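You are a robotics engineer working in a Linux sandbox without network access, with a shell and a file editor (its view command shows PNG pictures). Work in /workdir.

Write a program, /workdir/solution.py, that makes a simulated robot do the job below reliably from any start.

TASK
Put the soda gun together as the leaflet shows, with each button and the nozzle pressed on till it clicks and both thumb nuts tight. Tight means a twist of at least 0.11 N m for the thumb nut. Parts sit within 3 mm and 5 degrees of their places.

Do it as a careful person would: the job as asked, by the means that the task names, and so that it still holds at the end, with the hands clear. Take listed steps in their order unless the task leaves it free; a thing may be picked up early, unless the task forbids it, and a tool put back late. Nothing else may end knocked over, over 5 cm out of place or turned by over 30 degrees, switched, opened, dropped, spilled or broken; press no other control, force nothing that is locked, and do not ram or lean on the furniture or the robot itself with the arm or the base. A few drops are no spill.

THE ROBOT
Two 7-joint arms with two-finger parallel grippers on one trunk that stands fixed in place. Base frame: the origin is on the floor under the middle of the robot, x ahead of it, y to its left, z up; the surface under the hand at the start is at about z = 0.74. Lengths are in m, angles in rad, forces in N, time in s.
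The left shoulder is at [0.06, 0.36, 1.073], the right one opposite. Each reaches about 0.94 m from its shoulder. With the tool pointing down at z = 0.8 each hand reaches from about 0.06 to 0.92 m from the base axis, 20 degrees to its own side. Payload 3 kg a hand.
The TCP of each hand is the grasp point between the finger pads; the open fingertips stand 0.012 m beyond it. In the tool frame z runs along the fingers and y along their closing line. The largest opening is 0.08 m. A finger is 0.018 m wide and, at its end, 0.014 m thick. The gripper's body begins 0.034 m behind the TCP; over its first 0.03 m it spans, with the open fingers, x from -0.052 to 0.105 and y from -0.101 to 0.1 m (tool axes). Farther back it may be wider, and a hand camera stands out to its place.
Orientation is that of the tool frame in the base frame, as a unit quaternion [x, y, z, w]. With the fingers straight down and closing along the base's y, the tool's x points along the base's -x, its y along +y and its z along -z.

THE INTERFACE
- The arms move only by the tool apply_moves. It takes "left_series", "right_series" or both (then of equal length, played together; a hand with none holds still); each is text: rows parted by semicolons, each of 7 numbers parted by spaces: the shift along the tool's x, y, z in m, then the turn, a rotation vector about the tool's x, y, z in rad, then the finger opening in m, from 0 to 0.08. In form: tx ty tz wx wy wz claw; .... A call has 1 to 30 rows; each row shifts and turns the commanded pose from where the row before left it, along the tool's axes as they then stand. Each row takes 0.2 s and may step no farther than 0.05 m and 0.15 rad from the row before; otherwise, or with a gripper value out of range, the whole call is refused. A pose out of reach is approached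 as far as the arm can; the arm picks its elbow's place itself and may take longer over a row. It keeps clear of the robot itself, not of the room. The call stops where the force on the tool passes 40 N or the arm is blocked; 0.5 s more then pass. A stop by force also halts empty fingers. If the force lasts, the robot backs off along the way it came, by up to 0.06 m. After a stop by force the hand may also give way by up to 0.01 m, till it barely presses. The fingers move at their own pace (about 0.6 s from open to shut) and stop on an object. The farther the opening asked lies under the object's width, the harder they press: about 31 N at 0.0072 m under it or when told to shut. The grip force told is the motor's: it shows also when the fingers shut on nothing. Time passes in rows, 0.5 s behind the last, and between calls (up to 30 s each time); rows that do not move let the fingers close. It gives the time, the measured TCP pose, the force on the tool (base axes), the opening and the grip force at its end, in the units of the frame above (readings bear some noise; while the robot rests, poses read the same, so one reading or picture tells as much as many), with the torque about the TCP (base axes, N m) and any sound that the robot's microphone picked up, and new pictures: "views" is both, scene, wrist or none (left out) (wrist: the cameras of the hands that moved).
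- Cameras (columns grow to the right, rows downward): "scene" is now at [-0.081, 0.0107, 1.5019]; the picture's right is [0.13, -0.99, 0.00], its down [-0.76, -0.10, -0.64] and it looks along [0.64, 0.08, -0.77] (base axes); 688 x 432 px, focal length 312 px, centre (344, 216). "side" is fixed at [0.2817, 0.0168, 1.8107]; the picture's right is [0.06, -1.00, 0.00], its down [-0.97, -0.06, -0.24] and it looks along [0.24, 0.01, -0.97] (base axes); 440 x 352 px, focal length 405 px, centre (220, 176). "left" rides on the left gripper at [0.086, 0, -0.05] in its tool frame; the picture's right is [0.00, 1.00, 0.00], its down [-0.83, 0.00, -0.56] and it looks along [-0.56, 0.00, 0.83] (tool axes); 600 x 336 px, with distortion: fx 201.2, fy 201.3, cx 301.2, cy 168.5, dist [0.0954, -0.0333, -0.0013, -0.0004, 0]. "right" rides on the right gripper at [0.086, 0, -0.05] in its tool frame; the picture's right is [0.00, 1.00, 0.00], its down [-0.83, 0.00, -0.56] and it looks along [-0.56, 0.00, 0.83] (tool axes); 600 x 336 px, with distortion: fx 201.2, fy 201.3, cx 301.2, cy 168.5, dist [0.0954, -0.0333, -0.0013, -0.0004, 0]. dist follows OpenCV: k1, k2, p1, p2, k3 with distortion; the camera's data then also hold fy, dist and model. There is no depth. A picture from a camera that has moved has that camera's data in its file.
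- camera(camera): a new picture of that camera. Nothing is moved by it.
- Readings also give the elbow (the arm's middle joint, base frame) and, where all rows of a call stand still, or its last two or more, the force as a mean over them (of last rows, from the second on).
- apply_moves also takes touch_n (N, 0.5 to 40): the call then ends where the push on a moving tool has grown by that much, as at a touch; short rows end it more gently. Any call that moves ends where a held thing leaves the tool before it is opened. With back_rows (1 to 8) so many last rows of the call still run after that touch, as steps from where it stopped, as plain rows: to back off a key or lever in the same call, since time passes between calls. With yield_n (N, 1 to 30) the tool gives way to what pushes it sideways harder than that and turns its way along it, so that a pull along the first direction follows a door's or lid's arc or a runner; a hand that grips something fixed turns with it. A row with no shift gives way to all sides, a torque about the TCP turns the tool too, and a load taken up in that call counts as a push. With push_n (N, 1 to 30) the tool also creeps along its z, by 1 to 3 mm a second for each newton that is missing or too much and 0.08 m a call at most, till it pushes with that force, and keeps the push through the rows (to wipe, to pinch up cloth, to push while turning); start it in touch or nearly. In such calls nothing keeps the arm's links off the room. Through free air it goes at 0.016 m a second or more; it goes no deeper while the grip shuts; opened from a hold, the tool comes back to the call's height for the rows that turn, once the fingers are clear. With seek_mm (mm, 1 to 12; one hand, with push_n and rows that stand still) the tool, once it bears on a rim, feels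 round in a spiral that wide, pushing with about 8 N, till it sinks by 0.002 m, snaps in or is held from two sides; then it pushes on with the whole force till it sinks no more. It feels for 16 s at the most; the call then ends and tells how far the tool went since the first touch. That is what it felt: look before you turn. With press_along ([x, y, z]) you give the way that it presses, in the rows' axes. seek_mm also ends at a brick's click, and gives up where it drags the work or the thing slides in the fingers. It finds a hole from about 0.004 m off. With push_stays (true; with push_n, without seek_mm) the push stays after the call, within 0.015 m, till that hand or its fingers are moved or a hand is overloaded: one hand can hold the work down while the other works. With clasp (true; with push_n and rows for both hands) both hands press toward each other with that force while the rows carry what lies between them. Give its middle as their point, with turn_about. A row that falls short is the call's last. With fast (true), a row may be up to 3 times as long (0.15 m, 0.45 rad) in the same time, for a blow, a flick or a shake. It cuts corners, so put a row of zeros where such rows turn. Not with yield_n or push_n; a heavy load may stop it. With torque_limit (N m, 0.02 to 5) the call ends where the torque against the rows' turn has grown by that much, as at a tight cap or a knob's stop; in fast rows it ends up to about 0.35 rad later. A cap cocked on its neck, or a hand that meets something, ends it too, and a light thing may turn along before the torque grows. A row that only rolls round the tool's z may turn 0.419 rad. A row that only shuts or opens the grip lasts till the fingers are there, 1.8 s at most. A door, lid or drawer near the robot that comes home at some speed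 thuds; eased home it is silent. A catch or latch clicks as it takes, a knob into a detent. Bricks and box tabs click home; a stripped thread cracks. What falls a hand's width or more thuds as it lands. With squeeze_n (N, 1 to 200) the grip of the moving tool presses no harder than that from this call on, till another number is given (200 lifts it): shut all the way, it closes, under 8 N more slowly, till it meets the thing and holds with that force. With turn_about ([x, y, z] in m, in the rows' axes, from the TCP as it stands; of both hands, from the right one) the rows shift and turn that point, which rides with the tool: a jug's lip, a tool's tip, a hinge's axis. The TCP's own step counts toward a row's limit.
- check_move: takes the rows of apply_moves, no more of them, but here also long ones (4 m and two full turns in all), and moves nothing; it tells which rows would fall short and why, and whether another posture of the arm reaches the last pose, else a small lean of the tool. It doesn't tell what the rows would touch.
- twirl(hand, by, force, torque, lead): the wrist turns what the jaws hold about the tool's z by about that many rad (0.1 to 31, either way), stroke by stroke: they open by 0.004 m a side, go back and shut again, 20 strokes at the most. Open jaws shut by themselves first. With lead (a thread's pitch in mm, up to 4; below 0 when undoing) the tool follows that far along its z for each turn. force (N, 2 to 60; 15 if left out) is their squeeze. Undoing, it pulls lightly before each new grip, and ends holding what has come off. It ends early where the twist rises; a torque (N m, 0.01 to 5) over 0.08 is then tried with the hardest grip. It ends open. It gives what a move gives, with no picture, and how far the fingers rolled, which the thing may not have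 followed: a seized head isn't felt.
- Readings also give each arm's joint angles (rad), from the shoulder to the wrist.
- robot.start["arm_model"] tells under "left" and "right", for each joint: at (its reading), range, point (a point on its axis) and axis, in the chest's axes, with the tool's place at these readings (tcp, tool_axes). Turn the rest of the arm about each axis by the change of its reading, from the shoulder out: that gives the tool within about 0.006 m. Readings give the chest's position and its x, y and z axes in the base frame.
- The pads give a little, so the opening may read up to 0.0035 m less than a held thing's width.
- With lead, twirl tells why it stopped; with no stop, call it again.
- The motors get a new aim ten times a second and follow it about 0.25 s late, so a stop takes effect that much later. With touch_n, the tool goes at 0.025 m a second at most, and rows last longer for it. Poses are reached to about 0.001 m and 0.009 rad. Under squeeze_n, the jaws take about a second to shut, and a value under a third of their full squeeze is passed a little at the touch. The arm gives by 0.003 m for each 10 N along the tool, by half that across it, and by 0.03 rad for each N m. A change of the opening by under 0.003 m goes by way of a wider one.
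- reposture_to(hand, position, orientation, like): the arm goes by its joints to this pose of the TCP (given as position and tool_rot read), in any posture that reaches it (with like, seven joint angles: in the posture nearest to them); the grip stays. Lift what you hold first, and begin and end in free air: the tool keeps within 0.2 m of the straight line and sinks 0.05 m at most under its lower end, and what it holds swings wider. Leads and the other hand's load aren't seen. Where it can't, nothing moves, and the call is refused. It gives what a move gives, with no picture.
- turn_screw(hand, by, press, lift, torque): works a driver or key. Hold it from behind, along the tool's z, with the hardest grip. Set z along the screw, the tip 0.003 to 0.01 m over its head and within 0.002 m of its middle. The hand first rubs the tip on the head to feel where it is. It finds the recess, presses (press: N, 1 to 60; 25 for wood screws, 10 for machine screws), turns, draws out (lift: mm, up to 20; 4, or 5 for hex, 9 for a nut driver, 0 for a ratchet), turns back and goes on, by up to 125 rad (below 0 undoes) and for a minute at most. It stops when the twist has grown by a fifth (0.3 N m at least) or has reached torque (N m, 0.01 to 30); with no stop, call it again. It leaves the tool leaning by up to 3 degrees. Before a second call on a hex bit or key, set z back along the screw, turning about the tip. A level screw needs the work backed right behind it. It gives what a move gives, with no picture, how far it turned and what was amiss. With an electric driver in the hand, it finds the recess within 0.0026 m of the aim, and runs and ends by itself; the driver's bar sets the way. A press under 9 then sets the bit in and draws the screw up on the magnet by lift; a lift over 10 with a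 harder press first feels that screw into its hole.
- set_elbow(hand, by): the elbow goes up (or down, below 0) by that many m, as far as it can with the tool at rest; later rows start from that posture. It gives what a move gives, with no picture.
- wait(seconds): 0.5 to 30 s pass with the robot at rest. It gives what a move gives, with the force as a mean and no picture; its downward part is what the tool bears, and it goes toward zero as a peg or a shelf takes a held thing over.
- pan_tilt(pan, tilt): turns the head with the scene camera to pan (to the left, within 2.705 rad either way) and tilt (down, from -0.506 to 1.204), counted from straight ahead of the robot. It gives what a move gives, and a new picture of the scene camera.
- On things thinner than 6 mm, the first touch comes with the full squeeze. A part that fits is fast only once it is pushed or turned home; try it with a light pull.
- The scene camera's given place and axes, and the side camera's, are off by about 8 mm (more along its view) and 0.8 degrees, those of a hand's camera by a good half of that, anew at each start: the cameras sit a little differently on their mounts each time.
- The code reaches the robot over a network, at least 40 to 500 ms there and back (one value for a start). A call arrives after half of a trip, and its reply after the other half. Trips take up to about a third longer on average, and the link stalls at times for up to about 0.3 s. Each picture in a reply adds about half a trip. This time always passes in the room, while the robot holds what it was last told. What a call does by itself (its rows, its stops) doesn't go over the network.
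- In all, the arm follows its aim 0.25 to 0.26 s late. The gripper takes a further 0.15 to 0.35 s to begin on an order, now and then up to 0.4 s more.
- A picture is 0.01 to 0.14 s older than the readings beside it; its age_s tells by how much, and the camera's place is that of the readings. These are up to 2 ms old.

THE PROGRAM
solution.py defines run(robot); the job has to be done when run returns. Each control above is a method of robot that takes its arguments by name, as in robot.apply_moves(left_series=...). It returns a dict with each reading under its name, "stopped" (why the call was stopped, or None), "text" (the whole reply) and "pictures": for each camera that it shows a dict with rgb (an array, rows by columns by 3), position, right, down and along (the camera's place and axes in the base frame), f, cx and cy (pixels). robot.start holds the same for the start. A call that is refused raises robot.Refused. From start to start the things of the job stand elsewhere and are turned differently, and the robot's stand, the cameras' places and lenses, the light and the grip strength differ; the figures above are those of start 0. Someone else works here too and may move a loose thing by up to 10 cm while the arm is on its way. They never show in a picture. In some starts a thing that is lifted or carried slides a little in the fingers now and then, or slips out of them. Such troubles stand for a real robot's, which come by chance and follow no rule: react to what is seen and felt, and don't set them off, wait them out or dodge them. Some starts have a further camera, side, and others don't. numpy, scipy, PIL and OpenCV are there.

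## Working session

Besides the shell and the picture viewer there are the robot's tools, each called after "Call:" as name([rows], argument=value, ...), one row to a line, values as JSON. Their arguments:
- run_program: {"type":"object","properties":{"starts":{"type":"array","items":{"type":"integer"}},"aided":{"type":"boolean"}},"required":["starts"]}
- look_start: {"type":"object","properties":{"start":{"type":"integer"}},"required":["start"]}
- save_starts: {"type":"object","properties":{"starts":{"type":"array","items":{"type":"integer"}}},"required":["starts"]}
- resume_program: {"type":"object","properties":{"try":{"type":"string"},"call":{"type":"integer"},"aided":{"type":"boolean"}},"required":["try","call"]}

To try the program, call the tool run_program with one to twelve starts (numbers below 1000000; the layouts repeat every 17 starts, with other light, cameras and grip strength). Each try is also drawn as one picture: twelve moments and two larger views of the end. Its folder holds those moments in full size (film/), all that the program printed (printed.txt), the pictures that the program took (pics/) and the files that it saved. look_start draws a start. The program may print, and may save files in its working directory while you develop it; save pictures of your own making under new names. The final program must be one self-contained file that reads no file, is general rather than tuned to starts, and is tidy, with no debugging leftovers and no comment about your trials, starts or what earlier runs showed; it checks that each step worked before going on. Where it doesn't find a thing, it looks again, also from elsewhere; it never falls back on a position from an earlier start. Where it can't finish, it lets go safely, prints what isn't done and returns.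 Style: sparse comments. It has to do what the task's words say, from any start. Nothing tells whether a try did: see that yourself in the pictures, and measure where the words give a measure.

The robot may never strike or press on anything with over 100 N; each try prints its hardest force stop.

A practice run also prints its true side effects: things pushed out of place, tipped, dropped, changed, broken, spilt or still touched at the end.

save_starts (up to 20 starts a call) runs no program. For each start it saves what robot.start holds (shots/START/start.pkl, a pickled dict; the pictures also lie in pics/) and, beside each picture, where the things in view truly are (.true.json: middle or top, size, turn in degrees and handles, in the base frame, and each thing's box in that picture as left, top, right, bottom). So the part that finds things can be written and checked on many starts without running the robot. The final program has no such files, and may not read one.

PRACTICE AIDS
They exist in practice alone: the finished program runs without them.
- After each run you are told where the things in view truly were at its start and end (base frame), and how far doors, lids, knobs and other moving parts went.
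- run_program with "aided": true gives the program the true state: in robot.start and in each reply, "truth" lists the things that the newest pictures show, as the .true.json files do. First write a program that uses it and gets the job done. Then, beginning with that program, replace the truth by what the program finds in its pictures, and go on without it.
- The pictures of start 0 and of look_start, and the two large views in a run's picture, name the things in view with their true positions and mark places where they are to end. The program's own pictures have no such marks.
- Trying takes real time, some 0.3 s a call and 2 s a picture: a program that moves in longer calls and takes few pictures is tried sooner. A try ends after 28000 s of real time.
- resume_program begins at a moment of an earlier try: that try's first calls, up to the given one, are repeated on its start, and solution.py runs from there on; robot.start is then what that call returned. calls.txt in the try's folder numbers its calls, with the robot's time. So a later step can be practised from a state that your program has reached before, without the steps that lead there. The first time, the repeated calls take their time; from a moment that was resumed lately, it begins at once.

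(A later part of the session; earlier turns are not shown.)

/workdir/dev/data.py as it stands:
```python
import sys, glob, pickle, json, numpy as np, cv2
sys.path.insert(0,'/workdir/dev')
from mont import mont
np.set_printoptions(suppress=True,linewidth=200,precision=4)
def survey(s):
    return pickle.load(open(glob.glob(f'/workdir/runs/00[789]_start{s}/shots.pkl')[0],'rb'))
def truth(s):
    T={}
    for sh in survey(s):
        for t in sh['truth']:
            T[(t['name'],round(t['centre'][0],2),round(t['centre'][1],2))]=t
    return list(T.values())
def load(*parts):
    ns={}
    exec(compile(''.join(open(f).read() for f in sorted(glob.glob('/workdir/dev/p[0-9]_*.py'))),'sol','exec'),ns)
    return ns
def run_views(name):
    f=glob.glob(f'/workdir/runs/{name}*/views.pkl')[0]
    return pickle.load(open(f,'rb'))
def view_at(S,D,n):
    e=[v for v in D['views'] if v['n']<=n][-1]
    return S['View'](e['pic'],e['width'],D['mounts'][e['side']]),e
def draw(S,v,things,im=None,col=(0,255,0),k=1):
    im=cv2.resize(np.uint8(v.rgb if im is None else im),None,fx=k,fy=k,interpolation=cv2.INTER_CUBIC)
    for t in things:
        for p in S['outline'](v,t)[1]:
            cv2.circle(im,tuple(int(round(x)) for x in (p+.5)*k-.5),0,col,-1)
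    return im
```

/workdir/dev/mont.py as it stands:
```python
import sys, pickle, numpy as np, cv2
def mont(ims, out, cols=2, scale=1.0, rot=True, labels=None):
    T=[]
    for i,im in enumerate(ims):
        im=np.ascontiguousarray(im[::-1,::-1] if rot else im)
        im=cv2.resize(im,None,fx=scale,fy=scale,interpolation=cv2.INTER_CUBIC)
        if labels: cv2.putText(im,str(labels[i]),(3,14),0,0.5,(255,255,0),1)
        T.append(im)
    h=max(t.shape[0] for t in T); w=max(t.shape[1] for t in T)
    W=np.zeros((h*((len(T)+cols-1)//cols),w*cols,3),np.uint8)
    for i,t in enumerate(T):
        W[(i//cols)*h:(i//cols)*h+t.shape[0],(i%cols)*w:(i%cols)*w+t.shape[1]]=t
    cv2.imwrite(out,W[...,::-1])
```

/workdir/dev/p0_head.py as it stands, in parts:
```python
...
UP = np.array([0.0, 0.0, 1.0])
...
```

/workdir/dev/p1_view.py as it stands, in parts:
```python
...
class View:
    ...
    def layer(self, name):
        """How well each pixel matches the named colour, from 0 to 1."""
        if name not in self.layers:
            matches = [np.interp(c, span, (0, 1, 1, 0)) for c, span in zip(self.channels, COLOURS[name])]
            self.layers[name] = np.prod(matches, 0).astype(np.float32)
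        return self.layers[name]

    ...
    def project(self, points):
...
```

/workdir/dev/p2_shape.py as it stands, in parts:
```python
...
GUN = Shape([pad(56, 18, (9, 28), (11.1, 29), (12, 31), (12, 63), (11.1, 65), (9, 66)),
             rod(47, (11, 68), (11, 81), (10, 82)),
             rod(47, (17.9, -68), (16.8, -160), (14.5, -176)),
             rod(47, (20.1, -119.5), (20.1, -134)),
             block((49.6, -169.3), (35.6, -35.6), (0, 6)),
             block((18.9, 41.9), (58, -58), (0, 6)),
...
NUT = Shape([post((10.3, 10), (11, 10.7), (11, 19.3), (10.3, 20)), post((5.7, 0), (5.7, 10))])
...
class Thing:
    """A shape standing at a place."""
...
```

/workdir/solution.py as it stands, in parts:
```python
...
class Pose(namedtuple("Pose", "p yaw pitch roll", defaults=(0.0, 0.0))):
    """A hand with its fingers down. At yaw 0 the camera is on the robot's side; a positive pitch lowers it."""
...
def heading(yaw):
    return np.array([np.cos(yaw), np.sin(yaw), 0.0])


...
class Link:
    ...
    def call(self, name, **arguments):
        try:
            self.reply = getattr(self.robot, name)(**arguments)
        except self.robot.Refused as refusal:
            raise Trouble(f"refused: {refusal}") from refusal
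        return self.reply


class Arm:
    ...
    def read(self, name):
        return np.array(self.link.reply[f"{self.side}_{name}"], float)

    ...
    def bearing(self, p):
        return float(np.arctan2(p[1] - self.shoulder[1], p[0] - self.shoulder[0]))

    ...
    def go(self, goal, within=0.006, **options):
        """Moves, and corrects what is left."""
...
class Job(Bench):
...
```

View /workdir/runs/013_start17/film.png

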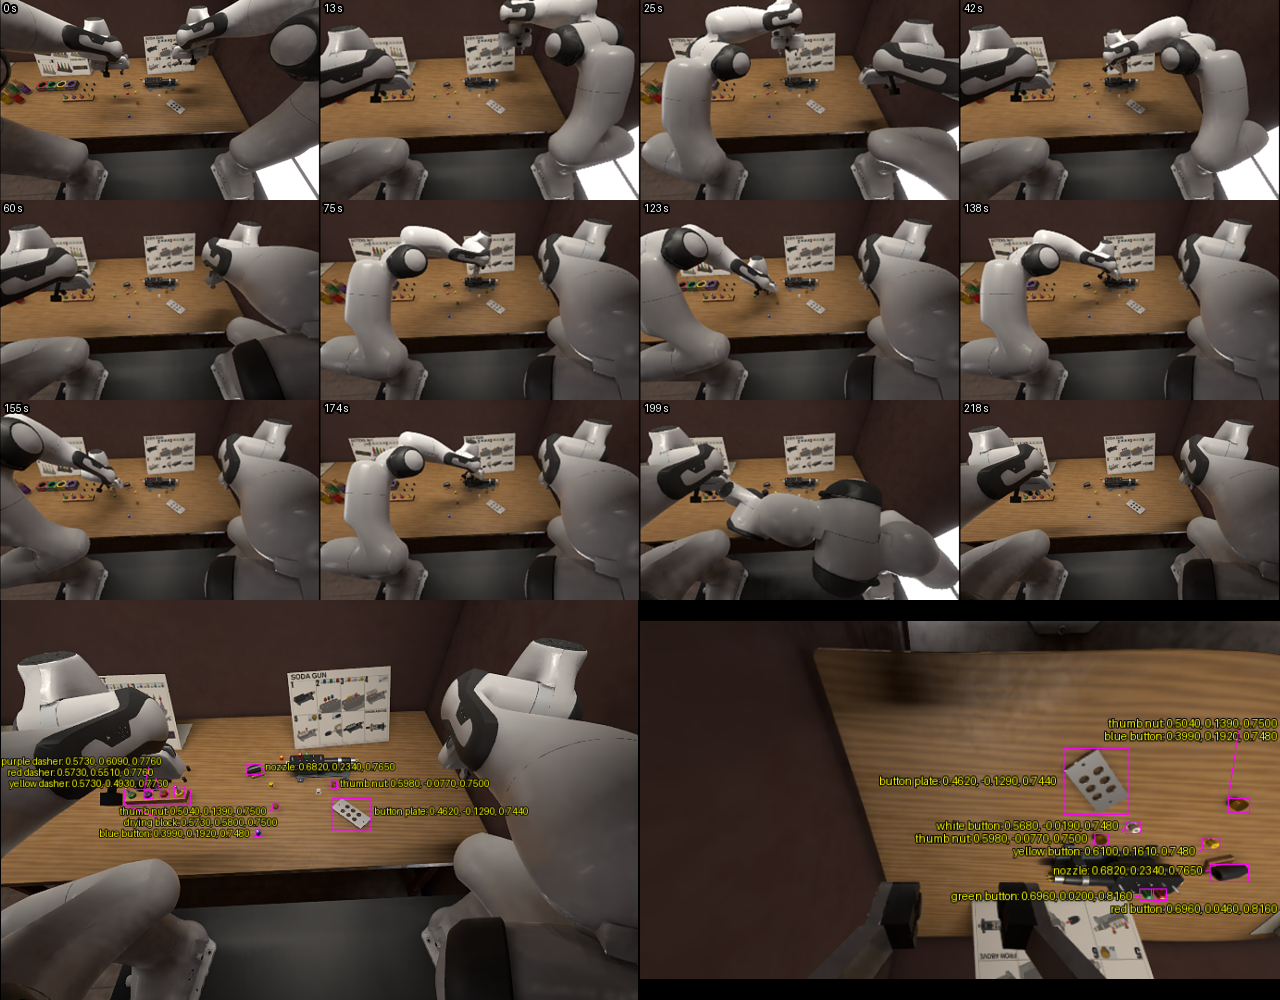

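```bash
cd /workdir; grep -h "'push_n': 20" runs/01[23]*/log.txt | sed -E "s/\{'push_n[^}]*\}//; s/'the [a-z]+ tool went since the first touch'//" | cut -c1-130; grep -m1 -A12 '^!! mount' runs/013_start25/log.txt | cut -c1-150; tail -4 runs/013_start25/log.txt | cut -c1-200; grep -A3 -B3 -m2 "blocked" runs/013_start20/log.txt | cut -c1-200; python3 - <<'EOF'
import pickle
s=pickle.load(open('/workdir/shots/0/start.pkl','rb'))
for side in ('left','right'):
    print(s['arm_model'][side])
EOF
```

```text
#55 t126 l apply 3  p[696.1, 45.9, 82.8] F[0.6, -0.2, -0.6] w14.8 {: [0.0005, -0.0003, -0.0016], 'heard': 'snap'} ank and bears ag
#79 t160 l apply 3  p[696.2, 19.8, 83.6] F[0.5, -1.1, -1.1] w15.2 {: [-0.0001, -0.0002, -0.0009], 'heard': 'snap'} ank and bears a
#99 t199 r apply 3  p[696.6, -4.9, 82.8] F[1.2, 1.1, -0.3] w14.6 {: [0.0001, 0.0005, -0.0013], 'heard': 'snap'} ank and bears agai
#124 t238 l apply 3  p[670.7, 46.1, 83.3] F[0.9, 0.4, -1.2] w14.6 {: [0.0006, 0.0, -0.0013], 'heard': 'snap'} ank and bears again,
#145 t270 l apply 3  p[670.6, 19.9, 83.1] F[0.2, -1.0, 1.2] w14.8 {: [0.0004, -0.0001, -0.0021], 'heard': 'snap'} ank and bears ag
#168 t302 l apply 3  p[670.7, -6.4, 83.2] F[0.0, -0.4, -0.3] w14.4 {: [0.0005, 0.0, -0.0017], 'heard': 'snap'} ank and bears again
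#55 t138 l apply 3  p[695.8, 46.4, 83.0] F[-0.2, -0.3, 0.6] w14.7 {: [0.0004, 0.0001, -0.0017], 'heard': 'snap'} ank and bears aga
#75 t174 l apply 3  p[696.9, 19.4, 84.2] F[1.1, 0.4, 0.4] w14.9 {: [0.0003, -0.0004, -0.0009], 'heard': 'snap'} ank and bears agai
#77 t210 l apply 3  p[796.4, 45.4, 85.3] F[0.9, -0.2, 0.8] w14.0 {: [0.0, -0.0005, -0.0007], 'heard': 'snap'} ank and bears again,
#100 t256 l apply 3  p[795.2, 20.5, 85.7] F[-1.2, -0.2, 0.9] w14.5 {: [-0.0003, -0.0001, -0.0007], 'heard': 'snap'} ank and bears 
#120 t298 l apply 3  p[796.7, -7.0, 85.0] F[0.5, -0.6, 0.2] w14.6 {: [0.0003, -0.0004, -0.0007], 'heard': 'snap'} ank and bears ag
#138 t338 l apply 3  p[769.8, 46.2, 86.9] F[-0.3, 1.1, 1.7] w14.5 {: [-0.0003, 0.0001, -0.0008], 'heard': 'snap'} ank and bears ag
#161 t385 l apply 3  p[769.6, 20.5, 84.3] F[0.7, 0.3, -0.9] w14.4 {: [-0.0005, 0.0001, -0.0008], 'heard': 'snap'} ank and bears ag
#181 t425 l apply 3  p[770.6, -6.4, 84.6] F[0.5, -0.1, -0.7] w14.2 {: [0.0, -0.0003, -0.0007], 'heard': 'snap'} ank and bears agai
#55 t154 l apply 3  p[696.2, -54.2, 82.9] F[-1.3, 1.3, 1.7] w14.8 {: [0.0002, -0.0004, -0.0024], 'heard': 'snap'} ank and bears ag
#81 t209 r apply 3  p[696.5, -79.1, 82.3] F[0.0, 0.5, 2.5] w14.4 {: [0.0001, 0.0003, -0.0017], 'heard': 'snap'} ank and bears agai
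#99 t253 r apply 3  p[695.8, -105.8, 84.5] F[0.7, 0.3, 1.1] w14.8 {: [0.0, 0.0, -0.0013]} ank and bears again, or is held from two
#125 t304 r apply 3  p[695.3, -106.3, 82.4] F[-0.3, -1.7, 1.2] w14.5 {: [-0.0002, -0.0002, -0.002], 'heard': 'snap'} ank and bears
#146 t346 r apply 3  p[670.8, -53.0, 82.4] F[0.1, 0.7, 0.0] w14.6 {: [0.0005, 0.0004, -0.0027], 'heard': 'snap'} ank and bears aga
#169 t391 r apply 3  p[670.2, -79.5, 82.2] F[-0.9, 0.1, 0.2] w14.2 {: [-0.0001, 0.0, -0.0013], 'heard': 'snap'} ank and bears agai
!! mount_button it did not click
>> recover
>> set_down
#100 t254 r apply 3  p[696.9, -106.1, 138.4] F[0.9, 1.1, 0.0] w14.8  
#101 t257 r apply 8  p[478.0, 2.8, 138.5] F[-0.3, 0.3, 0.4] w14.8  
#102 t258 r apply 4  p[481.5, -0.2, 40.8] F[0.0, -1.1, -0.9] w14.8  
#103 t260 r apply 4 {'touch_n': 5} p[480.2, 2.6, 15.5] F[0.6, -0.4, -0.1] w14.8   as was asked; the commanded pose now lies on the row's line, as far 
#104 t262 r apply 3  p[480.3, 2.6, 15.5] F[-0.1, -0.2, -0.1] w31.6  
#105 t264 r apply 3  p[479.9, 2.5, 55.0] F[0.3, -0.3, -0.7] w31.6  
#106 t265 r apply 4  p[480.1, 3.5, 138.0] F[-1.5, 0.9, -0.5] w31.6  
>> plan_for blue
<< plan_for cost 0.01 right (0.0, 0.0165, 0.0, 0.0, 0.0) take [482.0, 2.0, 16.5] 7.16 put [696.8, -105.5, 84.0] 7.07 direct True
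>> sight blue
#253 t612 r apply 4  p[480.4, 229.1, 139.0] F[0.3, -0.2, 0.1] w31.9  
!! sight the right arm does not reach [0.487 0.247 0.88 ]
>> recover
#254 t618 r apply 30  p[378.9, -211.9, 269.3] F[-0.4, -0.1, -1.4] w31.9  arm was blocked (forearm on something outside); the commanded pose is now the measured one
#370 t876 r apply 1 {'views': 'wrist'} p[680.0, -40.8, 291.5] F[0.5, -0.6, -0.5] w79.7  
#371 t879 r apply 7  p[677.3, -252.1, 289.3] F[-0.2, 0.6, 0.5] w79.7  
#372 t880 r apply 1 {'views': 'wrist'} p[678.4, -252.6, 289.2] F[0.3, 0.0, -0.8] w79.7  
#373 t882 r apply 13  p[595.9, -280.7, 294.6] F[1.1, 1.4, -0.7] w79.7  ped in row 5 (right hand): the arm was blocked; the commanded pose is now the measured one
!! search the right arm was stopped: stopped in row 5 (right hand): the arm was blocked; the commanded pose is now the measured one
>> recover
>> search front nut
#374 t884 r apply 5  p[519.1, -249.8, 289.5] F[-0.1, 0.5, -0.4] w79.7  
{'at': [0.048, -0.14242, 0.06004, 2.1848, 0.0096, 1.09868, 0.1035], 'range': [[-2.86234, 2.86234], [-1.72788, 1.72788], [-2.86234, 2.86234], [0.10472, 3.03687], [-2.86234, 2.86234], [-0.57596, 3.12414], [-3.64774, 2.07694]], 'point': [[0.06, 0.36, 0.0], [0.06, 0.36, 0.0], [0.0152, 0.3622, 0.3128], [0.0964, 0.3533, 0.3245], [0.4738, 0.3134, 0.2234], [0.4738, 0.3134, 0.2234], [0.5614, 0.3044, 0.1164]], 'axis': [[0.0, 0.0, -1.0], [0.048, 0.9988, 0.0], [0.1417, -0.0068, -0.9899], [0.1073, 0.9942, 0.0085], [-0.8859, 0.0917, 0.4546], [0.103, 0.9947, 0.0], [-0.0001, 0.0, 1.0]], 'slides': [False, False, False, False, False, False, False], 'tcp': [0.5614, 0.3044, 0.0164], 'tool_axes': [[-1.0, -0.0004, -0.0001], [-0.0004, 1.0, 0.0], [0.0001, 0.0, -1.0]]}
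{'at': [0.16022, -0.04433, 0.08203, 2.07031, 0.00401, 1.11544, 0.23998], 'range': [[-2.86234, 2.86234], [-1.72788, 1.72788], [-2.86234, 2.86234], [0.10472, 3.03687], [-2.86234, 2.86234], [-0.57596, 3.12414], [-3.64774, 2.07694]], 'point': [[0.06, -0.36, 0.0], [0.06, -0.36, 0.0], [0.0462, -0.3622, 0.3157], [0.1262, -0.3425, 0.3193], [0.4963, -0.2514, 0.2245], [0.4963, -0.2514, 0.2245], [0.5818, -0.2304, 0.1175]], 'axis': [[0.0, 0.0, 1.0], [-0.1596, 0.9872, 0.0], [-0.0437, -0.0071, 0.999], [-0.2398, 0.9708, -0.0036], [0.8723, 0.2138, -0.4398], [-0.2381, 0.9712, 0.0], [0.0001, 0.0, -1.0]], 'slides': [False, False, False, False, False, False, False], 'tcp': [0.5818, -0.2304, 0.0175], 'tool_axes': [[-1.0, -0.0005, -0.0001], [-0.0005, 1.0, 0.0], [0.0001, 0.0, -1.0]]}
```

View /workdir/runs/013_start25/film.png

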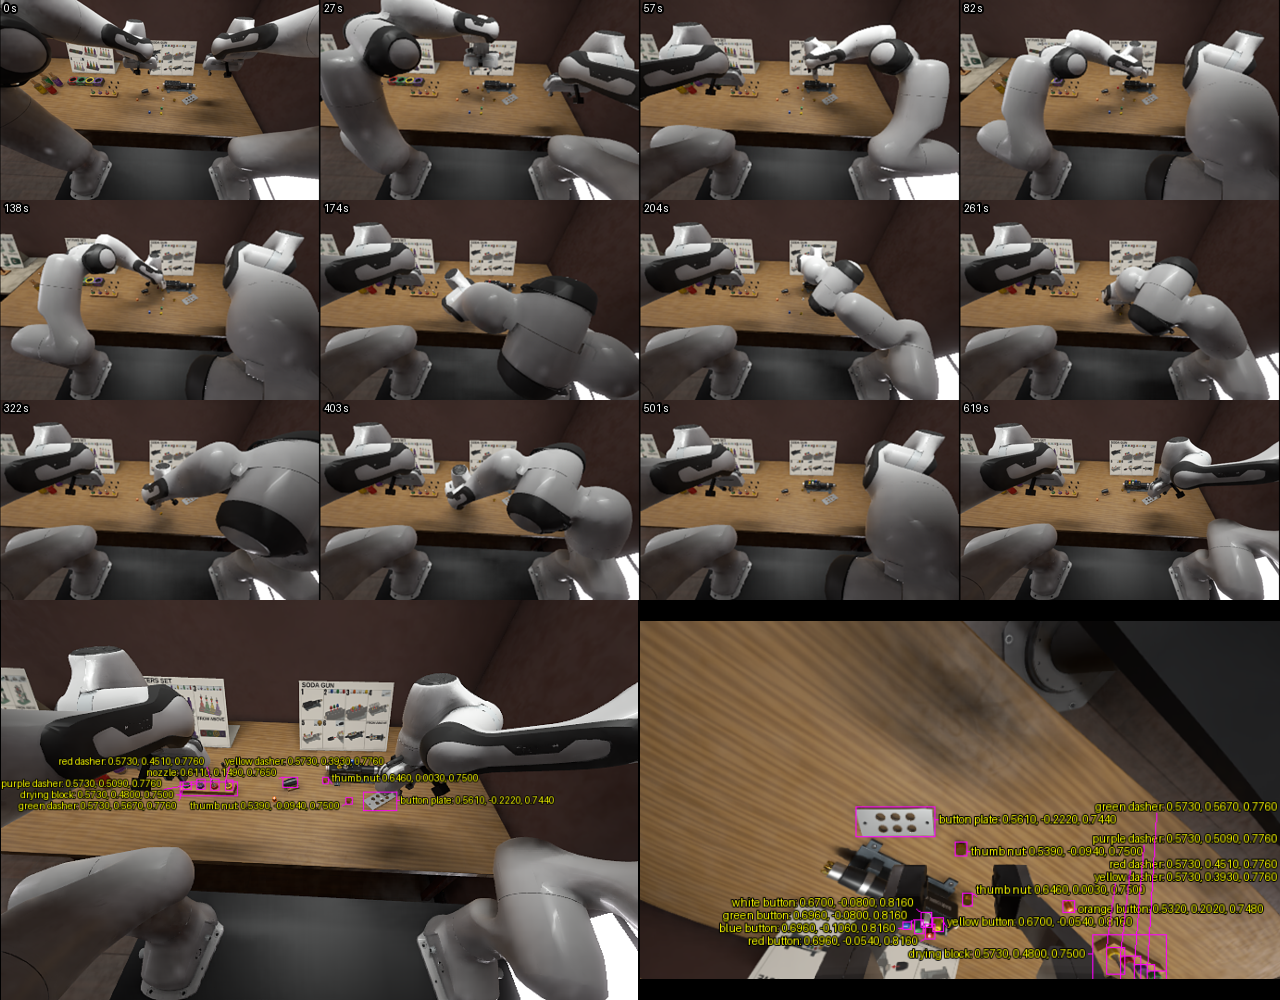

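```bash
cd /workdir; cat > dev/e9.py <<'EOF'

def run(robot):
    job = Job(robot)
    R, L = job.arms
    def show(tag, a=R):
        e = a.read('elbow'); b = a.bearing(a.at)
        print(tag.ljust(10), a.read('joint angles').round(2), 'elbow', e.round(2), 'side', round(float((e - a.shoulder) @ heading(b + np.pi / 2)), 3), 't', round(a.link.reply['time']))
    P = lambda x, y, z, yaw, pitch=0: Pose(np.array([x, y, z]), yaw, pitch)
    L.go(L.rest); show('L rest', L)
    show('start')
    for tag, p in [('over', P(.68, -.1, .89, .4)), ('turn -1.4', P(.68, -.1, .89, -1.0)), ('turn 2.4', P(.68, -.1, .89, 2.8)), ('back', P(.68, -.1, .89, .4)), ('pitch', P(.6, -.1, .89, .4, -.35)), ('pitch t', P(.6, -.1, .89, 2.0, -.35)), ('level', P(.6, -.1, .89, 2.8)), ('rest', R.rest), ('over', P(.68, -.1, .89, .4))]:
        R.go(p); show(tag)
    R.link.call('set_elbow', hand='right', by=0.3); show('set_elbow')
    for tag, p in [('rest', R.rest), ('over', P(.68, -.1, .89, .4)), ('near', P(.45, 0, .89, 2.5)), ('near', P(.45, -.2, .89, -1)), ('over', P(.68, -.1, .89, .4))]:
        R.go(p); show(tag)
    j = R.read('joint angles'); like = j.copy(); like[0] = R.bearing(R.at); like[2] = like[4] = 0
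    r = R.link.call('reposture_to', hand='right', position=R.read('position').tolist(), orientation=R.read('tool_rot').tolist(), like=like.tolist()); show('reposture'); print(r['text'][:200])
    for tag, p in [('rest2', P(.45, -.38, 1.15, 0)), ('over', P(.68, -.1, .89, .4)), ('rest2', P(.45, -.38, 1.15, 0)), ('over', P(.68, -.1, .89, 2.4)), ('rest2', P(.45, -.38, 1.15, 0)), ('over', P(.68, -.1, .89, .4))]:
        R.go(p); show(tag)
EOF
cat dev/p[0-9]_*.py dev/e9.py > solution.py
```

```text
(no output)
```

Call:
run_program(starts=[25])

```text
start 25: the program ran to its end; ended at 101 s after 25 calls; force stops 0; side effects: none; picture: runs/014_start25/film.png
truly, at the start (base frame, m): button plate middle [0.561, -0.222, 0.744], turned 126.0 degrees; red button middle [0.678, 0.044, 0.748], turned 122.0 degrees; green button middle [0.459, 0.004, 0.748], turned -177.0 degrees; blue button middle [0.418, 0.092, 0.748], turned 64.0 degrees; yellow button middle [0.411, 0.006, 0.748], turned -11.0 degrees; white button middle [0.551, -0.006, 0.748], turned 54.0 degrees; orange button middle [0.532, 0.202, 0.748], turned 87.0 degrees; thumb nut middle [0.646, 0.003, 0.75], turned 99.0 degrees; thumb nut middle [0.539, -0.094, 0.75], turned 24.0 degrees; nozzle middle [0.611, 0.149, 0.765], turned -163.0 degrees; nozzle rest middle [0.615, 0.141, 0.747], turned -66.0 degrees; yellow dasher middle [0.573, 0.393, 0.776], turned 90.0 degrees; dust cap middle [0.658, 0.405, 0.75], turned 90.0 degrees; red dasher middle [0.573, 0.451, 0.776], turned 90.0 degrees; dust cap middle [0.718, 0.405, 0.75], turned 90.0 degrees; drying block middle [0.573, 0.48, 0.75], turned -90.0 degrees
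truly, at the end (base frame, m): button plate middle [0.561, -0.222, 0.744], turned 126.0 degrees; red button middle [0.678, 0.044, 0.748], turned 122.0 degrees; green button middle [0.459, 0.004, 0.748], turned -177.0 degrees; blue button middle [0.418, 0.092, 0.748], turned 64.0 degrees; yellow button middle [0.411, 0.006, 0.748], turned -11.0 degrees; white button middle [0.551, -0.006, 0.748], turned 54.0 degrees; orange button middle [0.532, 0.202, 0.748], turned 87.0 degrees; thumb nut middle [0.646, 0.003, 0.75], turned 99.0 degrees; thumb nut middle [0.539, -0.094, 0.75], turned 24.0 degrees; nozzle middle [0.611, 0.149, 0.765], turned -163.0 degrees; leaflet middle [0.955, -0.075, 0.873], turned -88.0 degrees; nozzle rest middle [0.615, 0.141, 0.747], turned -66.0 degrees; yellow dasher middle [0.573, 0.393, 0.776], turned 90.0 degrees; red dasher middle [0.573, 0.451, 0.776], turned 90.0 degrees; purple dasher middle [0.573, 0.509, 0.776], turned 90.0 degrees; drying block middle [0.573, 0.48, 0.75], turned -90.0 degrees
 1.19  0.05] elbow [-0.14  0.39  1.33] side 0.046 t 3
start      [ 0.   -0.24  0.09  2.41  0.02  0.98  0.07] elbow [ 0.06 -0.35  1.4 ] side 0.005 t 3
over       [ 0.22  0.59  0.21  1.72 -0.15  0.84  0.09] elbow [ 0.29 -0.29  1.29] side -0.025 t 6
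turn -1.4  [ 0.44  0.58 -0.04  1.71  0.04  0.85  1.37] elbow [ 0.28 -0.26  1.29] side 0.002 t 9
turn 2.4   [-0.12  0.68  0.61  1.7  -0.48  0.91 -2.12] elbow [ 0.31 -0.34  1.28] side -0.083 t 16
back       [ 0.24  0.59  0.18  1.71 -0.13  0.85  0.08] elbow [ 0.3  -0.29  1.29] side -0.027 t 20
pitch      [ 0.27  0.57  0.2   1.7  -0.1   1.23  0.11] elbow [ 0.29 -0.28  1.29] side -0.027 t 22
pitch t    [ 0.2   0.45  0.35  1.96 -0.66  0.9  -1.02] elbow [ 0.26 -0.29  1.32] side -0.025 t 26
level      [-0.16  0.48  0.63  2.03 -0.4   0.75 -2.09] elbow [ 0.27 -0.34  1.32] side -0.076 t 29
rest       [-0.52 -0.97  0.42  2.83  0.35  1.25 -0.39] elbow [-0.11 -0.22  1.32] side 0.127 t 37
over       [-0.24  0.75  0.75  1.68 -0.61  0.95  0.35] elbow [ 0.33 -0.36  1.26] side -0.105 t 41
set_elbow  [ 0.16  0.6   0.27  1.71 -0.2   0.85  0.11] elbow [ 0.3  -0.3   1.29] side -0.035 t 43
rest       [-0.11 -0.9   0.04  2.85  0.03  1.18 -0.09] elbow [-0.14 -0.34  1.34] side 0.01 t 47
over       [ 0.17  0.6   0.26  1.72 -0.19  0.86  0.12] elbow [ 0.3  -0.3   1.29] side -0.033 t 51
near       [-0.05  0.33  0.78  2.28 -0.4   0.66 -1.48] elbow [ 0.22 -0.31  1.35] side -0.07 t 56
near       [-0.03 -0.02  0.42  2.66  0.04  0.51  1.36] elbow [ 0.12 -0.33  1.39] side 0.006 t 64
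over       [-0.03  0.65  0.5   1.7  -0.39  0.89  0.23] elbow [ 0.31 -0.33  1.28] side -0.064 t 69
reposture  [ 0.28  0.59  0.13  1.71 -0.1   0.85  0.06] elbow [ 0.29 -0.28  1.29] side -0.018 t 71
time: 70.6
left_position: [0.3388, 0.379, 1.0579]
left_tool_rot: [-0.001, 1.0, 0.0, 0.0]
left_force: [-0.2, 0.1, 0.4]
left_moment: [0.01, 0.02, -0.01]
left_gripper_width: 0.0797
left_gripper_force: 0.
rest2      [ 0.02 -0.53 -0.06  2.39 -0.03  1.28 -0.02] elbow [-0.03 -0.37  1.39] side -0.011 t 75
over       [ 0.27  0.58  0.14  1.72 -0.1   0.85  0.06] elbow [ 0.29 -0.28  1.29] side -0.019 t 79
rest2      [ 0.   -0.54 -0.05  2.4  -0.02  1.27 -0.03] elbow [-0.03 -0.37  1.39] side -0.011 t 83
over       [ 0.27  0.58  0.15  1.72 -0.1   0.85 -1.94] elbow [ 0.29 -0.28  1.29] side -0.019 t 90
rest2      [ 0.02 -0.52 -0.07  2.39 -0.04  1.27 -0.03] elbow [-0.03 -0.37  1.39] side -0.015 t 96
over       [ 0.28  0.59  0.13  1.71 -0.1   0.85  0.07] elbow [ 0.29 -0.28  1.29] side -0.017 t 100
```

```bash
cd /workdir; sed -n '295,320p' runs/013_start20/log.txt | cut -c1-170; grep -E "^(<<|!!)" runs/013_start20/log.txt | sed -n '24,50p' | cut -c1-200
```

```text
>> sight plate
#214 t506 l apply 26  p[540.9, -95.7, 138.3] F[0.4, -0.8, 0.9] w80.2  
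#215 t507 l apply 1 {'views': 'wrist'} p[541.0, -95.5, 138.4] F[0.3, -0.8, 0.4] w80.2  
#216 t512 l apply 17  p[649.0, -42.0, 140.5] F[-0.3, 0.4, 0.1] w80.2  
#217 t513 l apply 1 {'views': 'wrist'} p[648.9, -42.2, 140.5] F[0.0, -0.1, -0.2] w80.2  
<< sight True [574.9, -22.4, 740.0]
>> grasp plate
#218 t516 l apply 7  p[538.8, -9.4, 138.5] F[0.3, -0.3, 0.2] w80.2  
#219 t518 l apply 3  p[536.9, -11.5, 96.3] F[-0.7, -0.1, -0.6] w80.2  
#220 t521 l apply 3 {'touch_n': 8} p[538.9, -10.5, 38.2] F[0.1, 0.2, -0.5] w80.2  
#221 t522 l apply 2 {'touch_n': 8} p[537.0, -8.8, 40.1] F[-0.2, -0.3, 1.1] w80.2  
#222 t523 l apply 2 {'touch_n': 8} p[536.9, -9.9, 40.2] F[0.6, 0.0, 1.0] w80.2  
#223 t525 l apply 2 {'touch_n': 8} p[537.1, -9.7, 20.8] F[0.3, 0.0, 1.1] w80.2   as was asked; the commanded pose now lies on the row's line, as far along as the tool got
!! grasp the left arm was stopped: stopped in row 2 (left hand): the force on the tool changed by as much as was asked; the commanded pose now lies on the row's line, as 
>> recover
#224 t527 l apply 4  p[537.2, -8.7, 137.7] F[0.2, -0.1, -0.1] w80.2  
>> plan_for plate
<< plan_for cost 0.20 left (-0.04, 0.015, 0.0, 0.0, 0.12) take [537.1, -9.2, 15.0] 5.95 put [782.8, 60.4, 81.0] 4.71 direct True
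>> sight plate
#225 t532 l apply 18  p[538.6, -96.0, 142.1] F[0.3, -0.4, -0.3] w80.2  
#226 t532 l apply 1 {'views': 'wrist'} p[538.6, -95.8, 142.2] F[0.2, -0.1, -0.5] w80.2  
   truth button plate [0.522, -0.064, 0.744] tilt 0 yaw -24.0
#227 t537 l apply 17  p[649.3, -42.4, 138.6] F[0.3, 0.6, 0.0] w80.2  
#228 t538 l apply 1 {'views': 'wrist'} p[649.3, -42.6, 138.7] F[0.4, 0.1, -0.1] w80.2  
<< sight True [521.3, -63.5, 740.0]
>> plan_for plate
!! grasp the left arm was stopped: stopped in row 2 (left hand): the force on the tool changed by as much as was asked; the commanded pose now lies on the row's line, as far along as the tool got
<< plan_for cost 0.20 left (-0.04, 0.015, 0.0, 0.0, 0.12) take [537.1, -9.2, 15.0] 5.95 put [782.8, 60.4, 81.0] 4.71 direct True
<< sight True [521.3, -63.5, 740.0]
<< plan_for cost 0.20 left (-0.04, 0.015, 0.0, 0.0, 0.12) take [484.7, -47.3, 15.0] 5.86 put [782.8, 60.4, 81.0] 4.71 direct True
<< sight True [521.1, -63.5, 740.0]
<< plan_for cost 0.05 left (0.0, 0.0195, 0.0, 0.0, 0.0) take [682.8, 155.3, 19.5] -0.14 put [782.8, 75.4, 94.5] 5.59 direct True
<< sight False 
<< take_stock {'nozzle': [761.3, 243.3], 'front nut': [683.1, 155.1], 'rear nut': [614.4, -303.3]}
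<< plan_for cost 0.05 left (0.0, 0.0195, 0.0, 0.0, 0.0) take [683.1, 155.1, 19.5] -0.25 put [782.8, 75.4, 94.5] 5.59 direct True
<< sight False 
<< take_stock {'nozzle': [761.3, 243.1], 'front nut': [683.1, 154.9], 'rear nut': [614.3, -303.4]}
<< plan_for cost 0.05 left (0.0, 0.0195, 0.0, 0.0, 0.0) take [683.1, 154.9, 19.5] 6.16 put [782.8, 75.4, 94.5] 5.59 direct True
<< sight False 
<< take_stock {'nozzle': [761.0, 242.9], 'front nut': [683.0, 155.2], 'rear nut': [614.4, -303.4]}
<< plan_for cost 0.05 left (0.0, 0.0195, 0.0, 0.0, 0.0) take [683.0, 155.2, 19.5] -0.13 put [782.8, 75.4, 94.5] 5.59 direct True
<< sight False 
<< take_stock {'nozzle': [761.6, 243.3], 'front nut': [683.0, 155.4], 'rear nut': [614.2, -303.5]}
<< plan_for cost 0.05 left (0.0, 0.0195, 0.0, 0.0, 0.0) take [683.0, 155.4, 19.5] 6.01 put [782.8, 75.4, 94.5] 5.59 direct True
<< sight False 
<< take_stock {'nozzle': [761.2, 243.2], 'front nut': [683.0, 155.2], 'rear nut': [614.5, -303.6]}
<< plan_for cost 0.05 left (0.0, 0.0195, 0.0, 0.0, 0.0) take [683.0, 155.2, 19.5] -0.14 put [782.8, 75.4, 94.5] 5.59 direct True
<< sight False 
!! search the right arm was stopped: stopped in row 5 (right hand): the arm was blocked; the commanded pose is now the measured one
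<< take_stock {'nozzle': [761.3, 243.2], 'front nut': [683.0, 155.4], 'rear nut': [614.6, -303.4]}
<< plan_for cost 0.05 left (0.0, 0.0195, 0.0, 0.0, 0.0) take [683.0, 155.4, 19.5] 6.08 put [782.8, 75.4, 94.5] 5.59 direct True
<< sight False 
!! search the right arm was stopped: stopped in row 5 (right hand): the arm was blocked; the commanded pose is now the measured one
```

```bash
cd /workdir; cat >> dev/data.py <<'EOF'
def sights(run):
    """(name, found, [call numbers of its views])"""
    out=[]; cur=None
    for l in open(glob.glob(f'/workdir/runs/{run}*/log.txt')[0]):
        if l.startswith('>> sight'): cur=[l[9:].strip(),None,[]]
        elif cur and "'views'" in l: cur[2].append(int(l.split()[0][1:]))
        elif cur and l.startswith('<< sight'): cur[1]=l.split()[2]=='True'; out.append(cur); cur=None
        elif l.startswith('!!'): cur=None
    return out
EOF
cat > dev/t15.py <<'EOF'
from data import *
S=load(); globals().update(S)
D=run_views('013_start20'); gun=Thing(GUN,*D['gun'])
name,ok,ns=[s for s in sights('013_start20') if not s[1]][0]
Vs=[view_at(S,D,n)[0] for n in ns]
t=Thing(NUT,[.683,.155,.74])
ims=[]
for v in Vs:
    c=v.project(t.p).astype(int); sl=np.s_[max(c[1]-50,0):c[1]+50,c[0]-70:c[0]+70]
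    ims+=[np.uint8(v.rgb)[sl],np.uint8(v.layer('nut')*255)[...,None].repeat(3,2)[sl]]
    c=v.project(t.p+UP*.02).astype(int)
    print([np.round(ch[c[1],c[0]],2) for ch in v.channels],v.rgb[c[1],c[0]],[np.round(ch[c[1],c[0]+25],2) for ch in v.channels],v.rgb[c[1],c[0]+25])
ims=[cv2.resize(i,(420,300)) for i in ims]+[np.uint8(v.rgb) for v in Vs]
mont(ims,'v/a.png',2,1)
EOF
python3 dev/t15.py
```

```text
[np.float32(205.44), np.float32(0.07), np.float32(1.71)] [255. 255. 255.] [np.float32(31.16), np.float32(0.34), np.float32(1.23)] [198. 158. 120.]
[np.float32(172.16), np.float32(0.04), np.float32(1.53)] [236. 235. 221.] [np.float32(28.68), np.float32(0.33), np.float32(1.05)] [166. 131.  99.]
```

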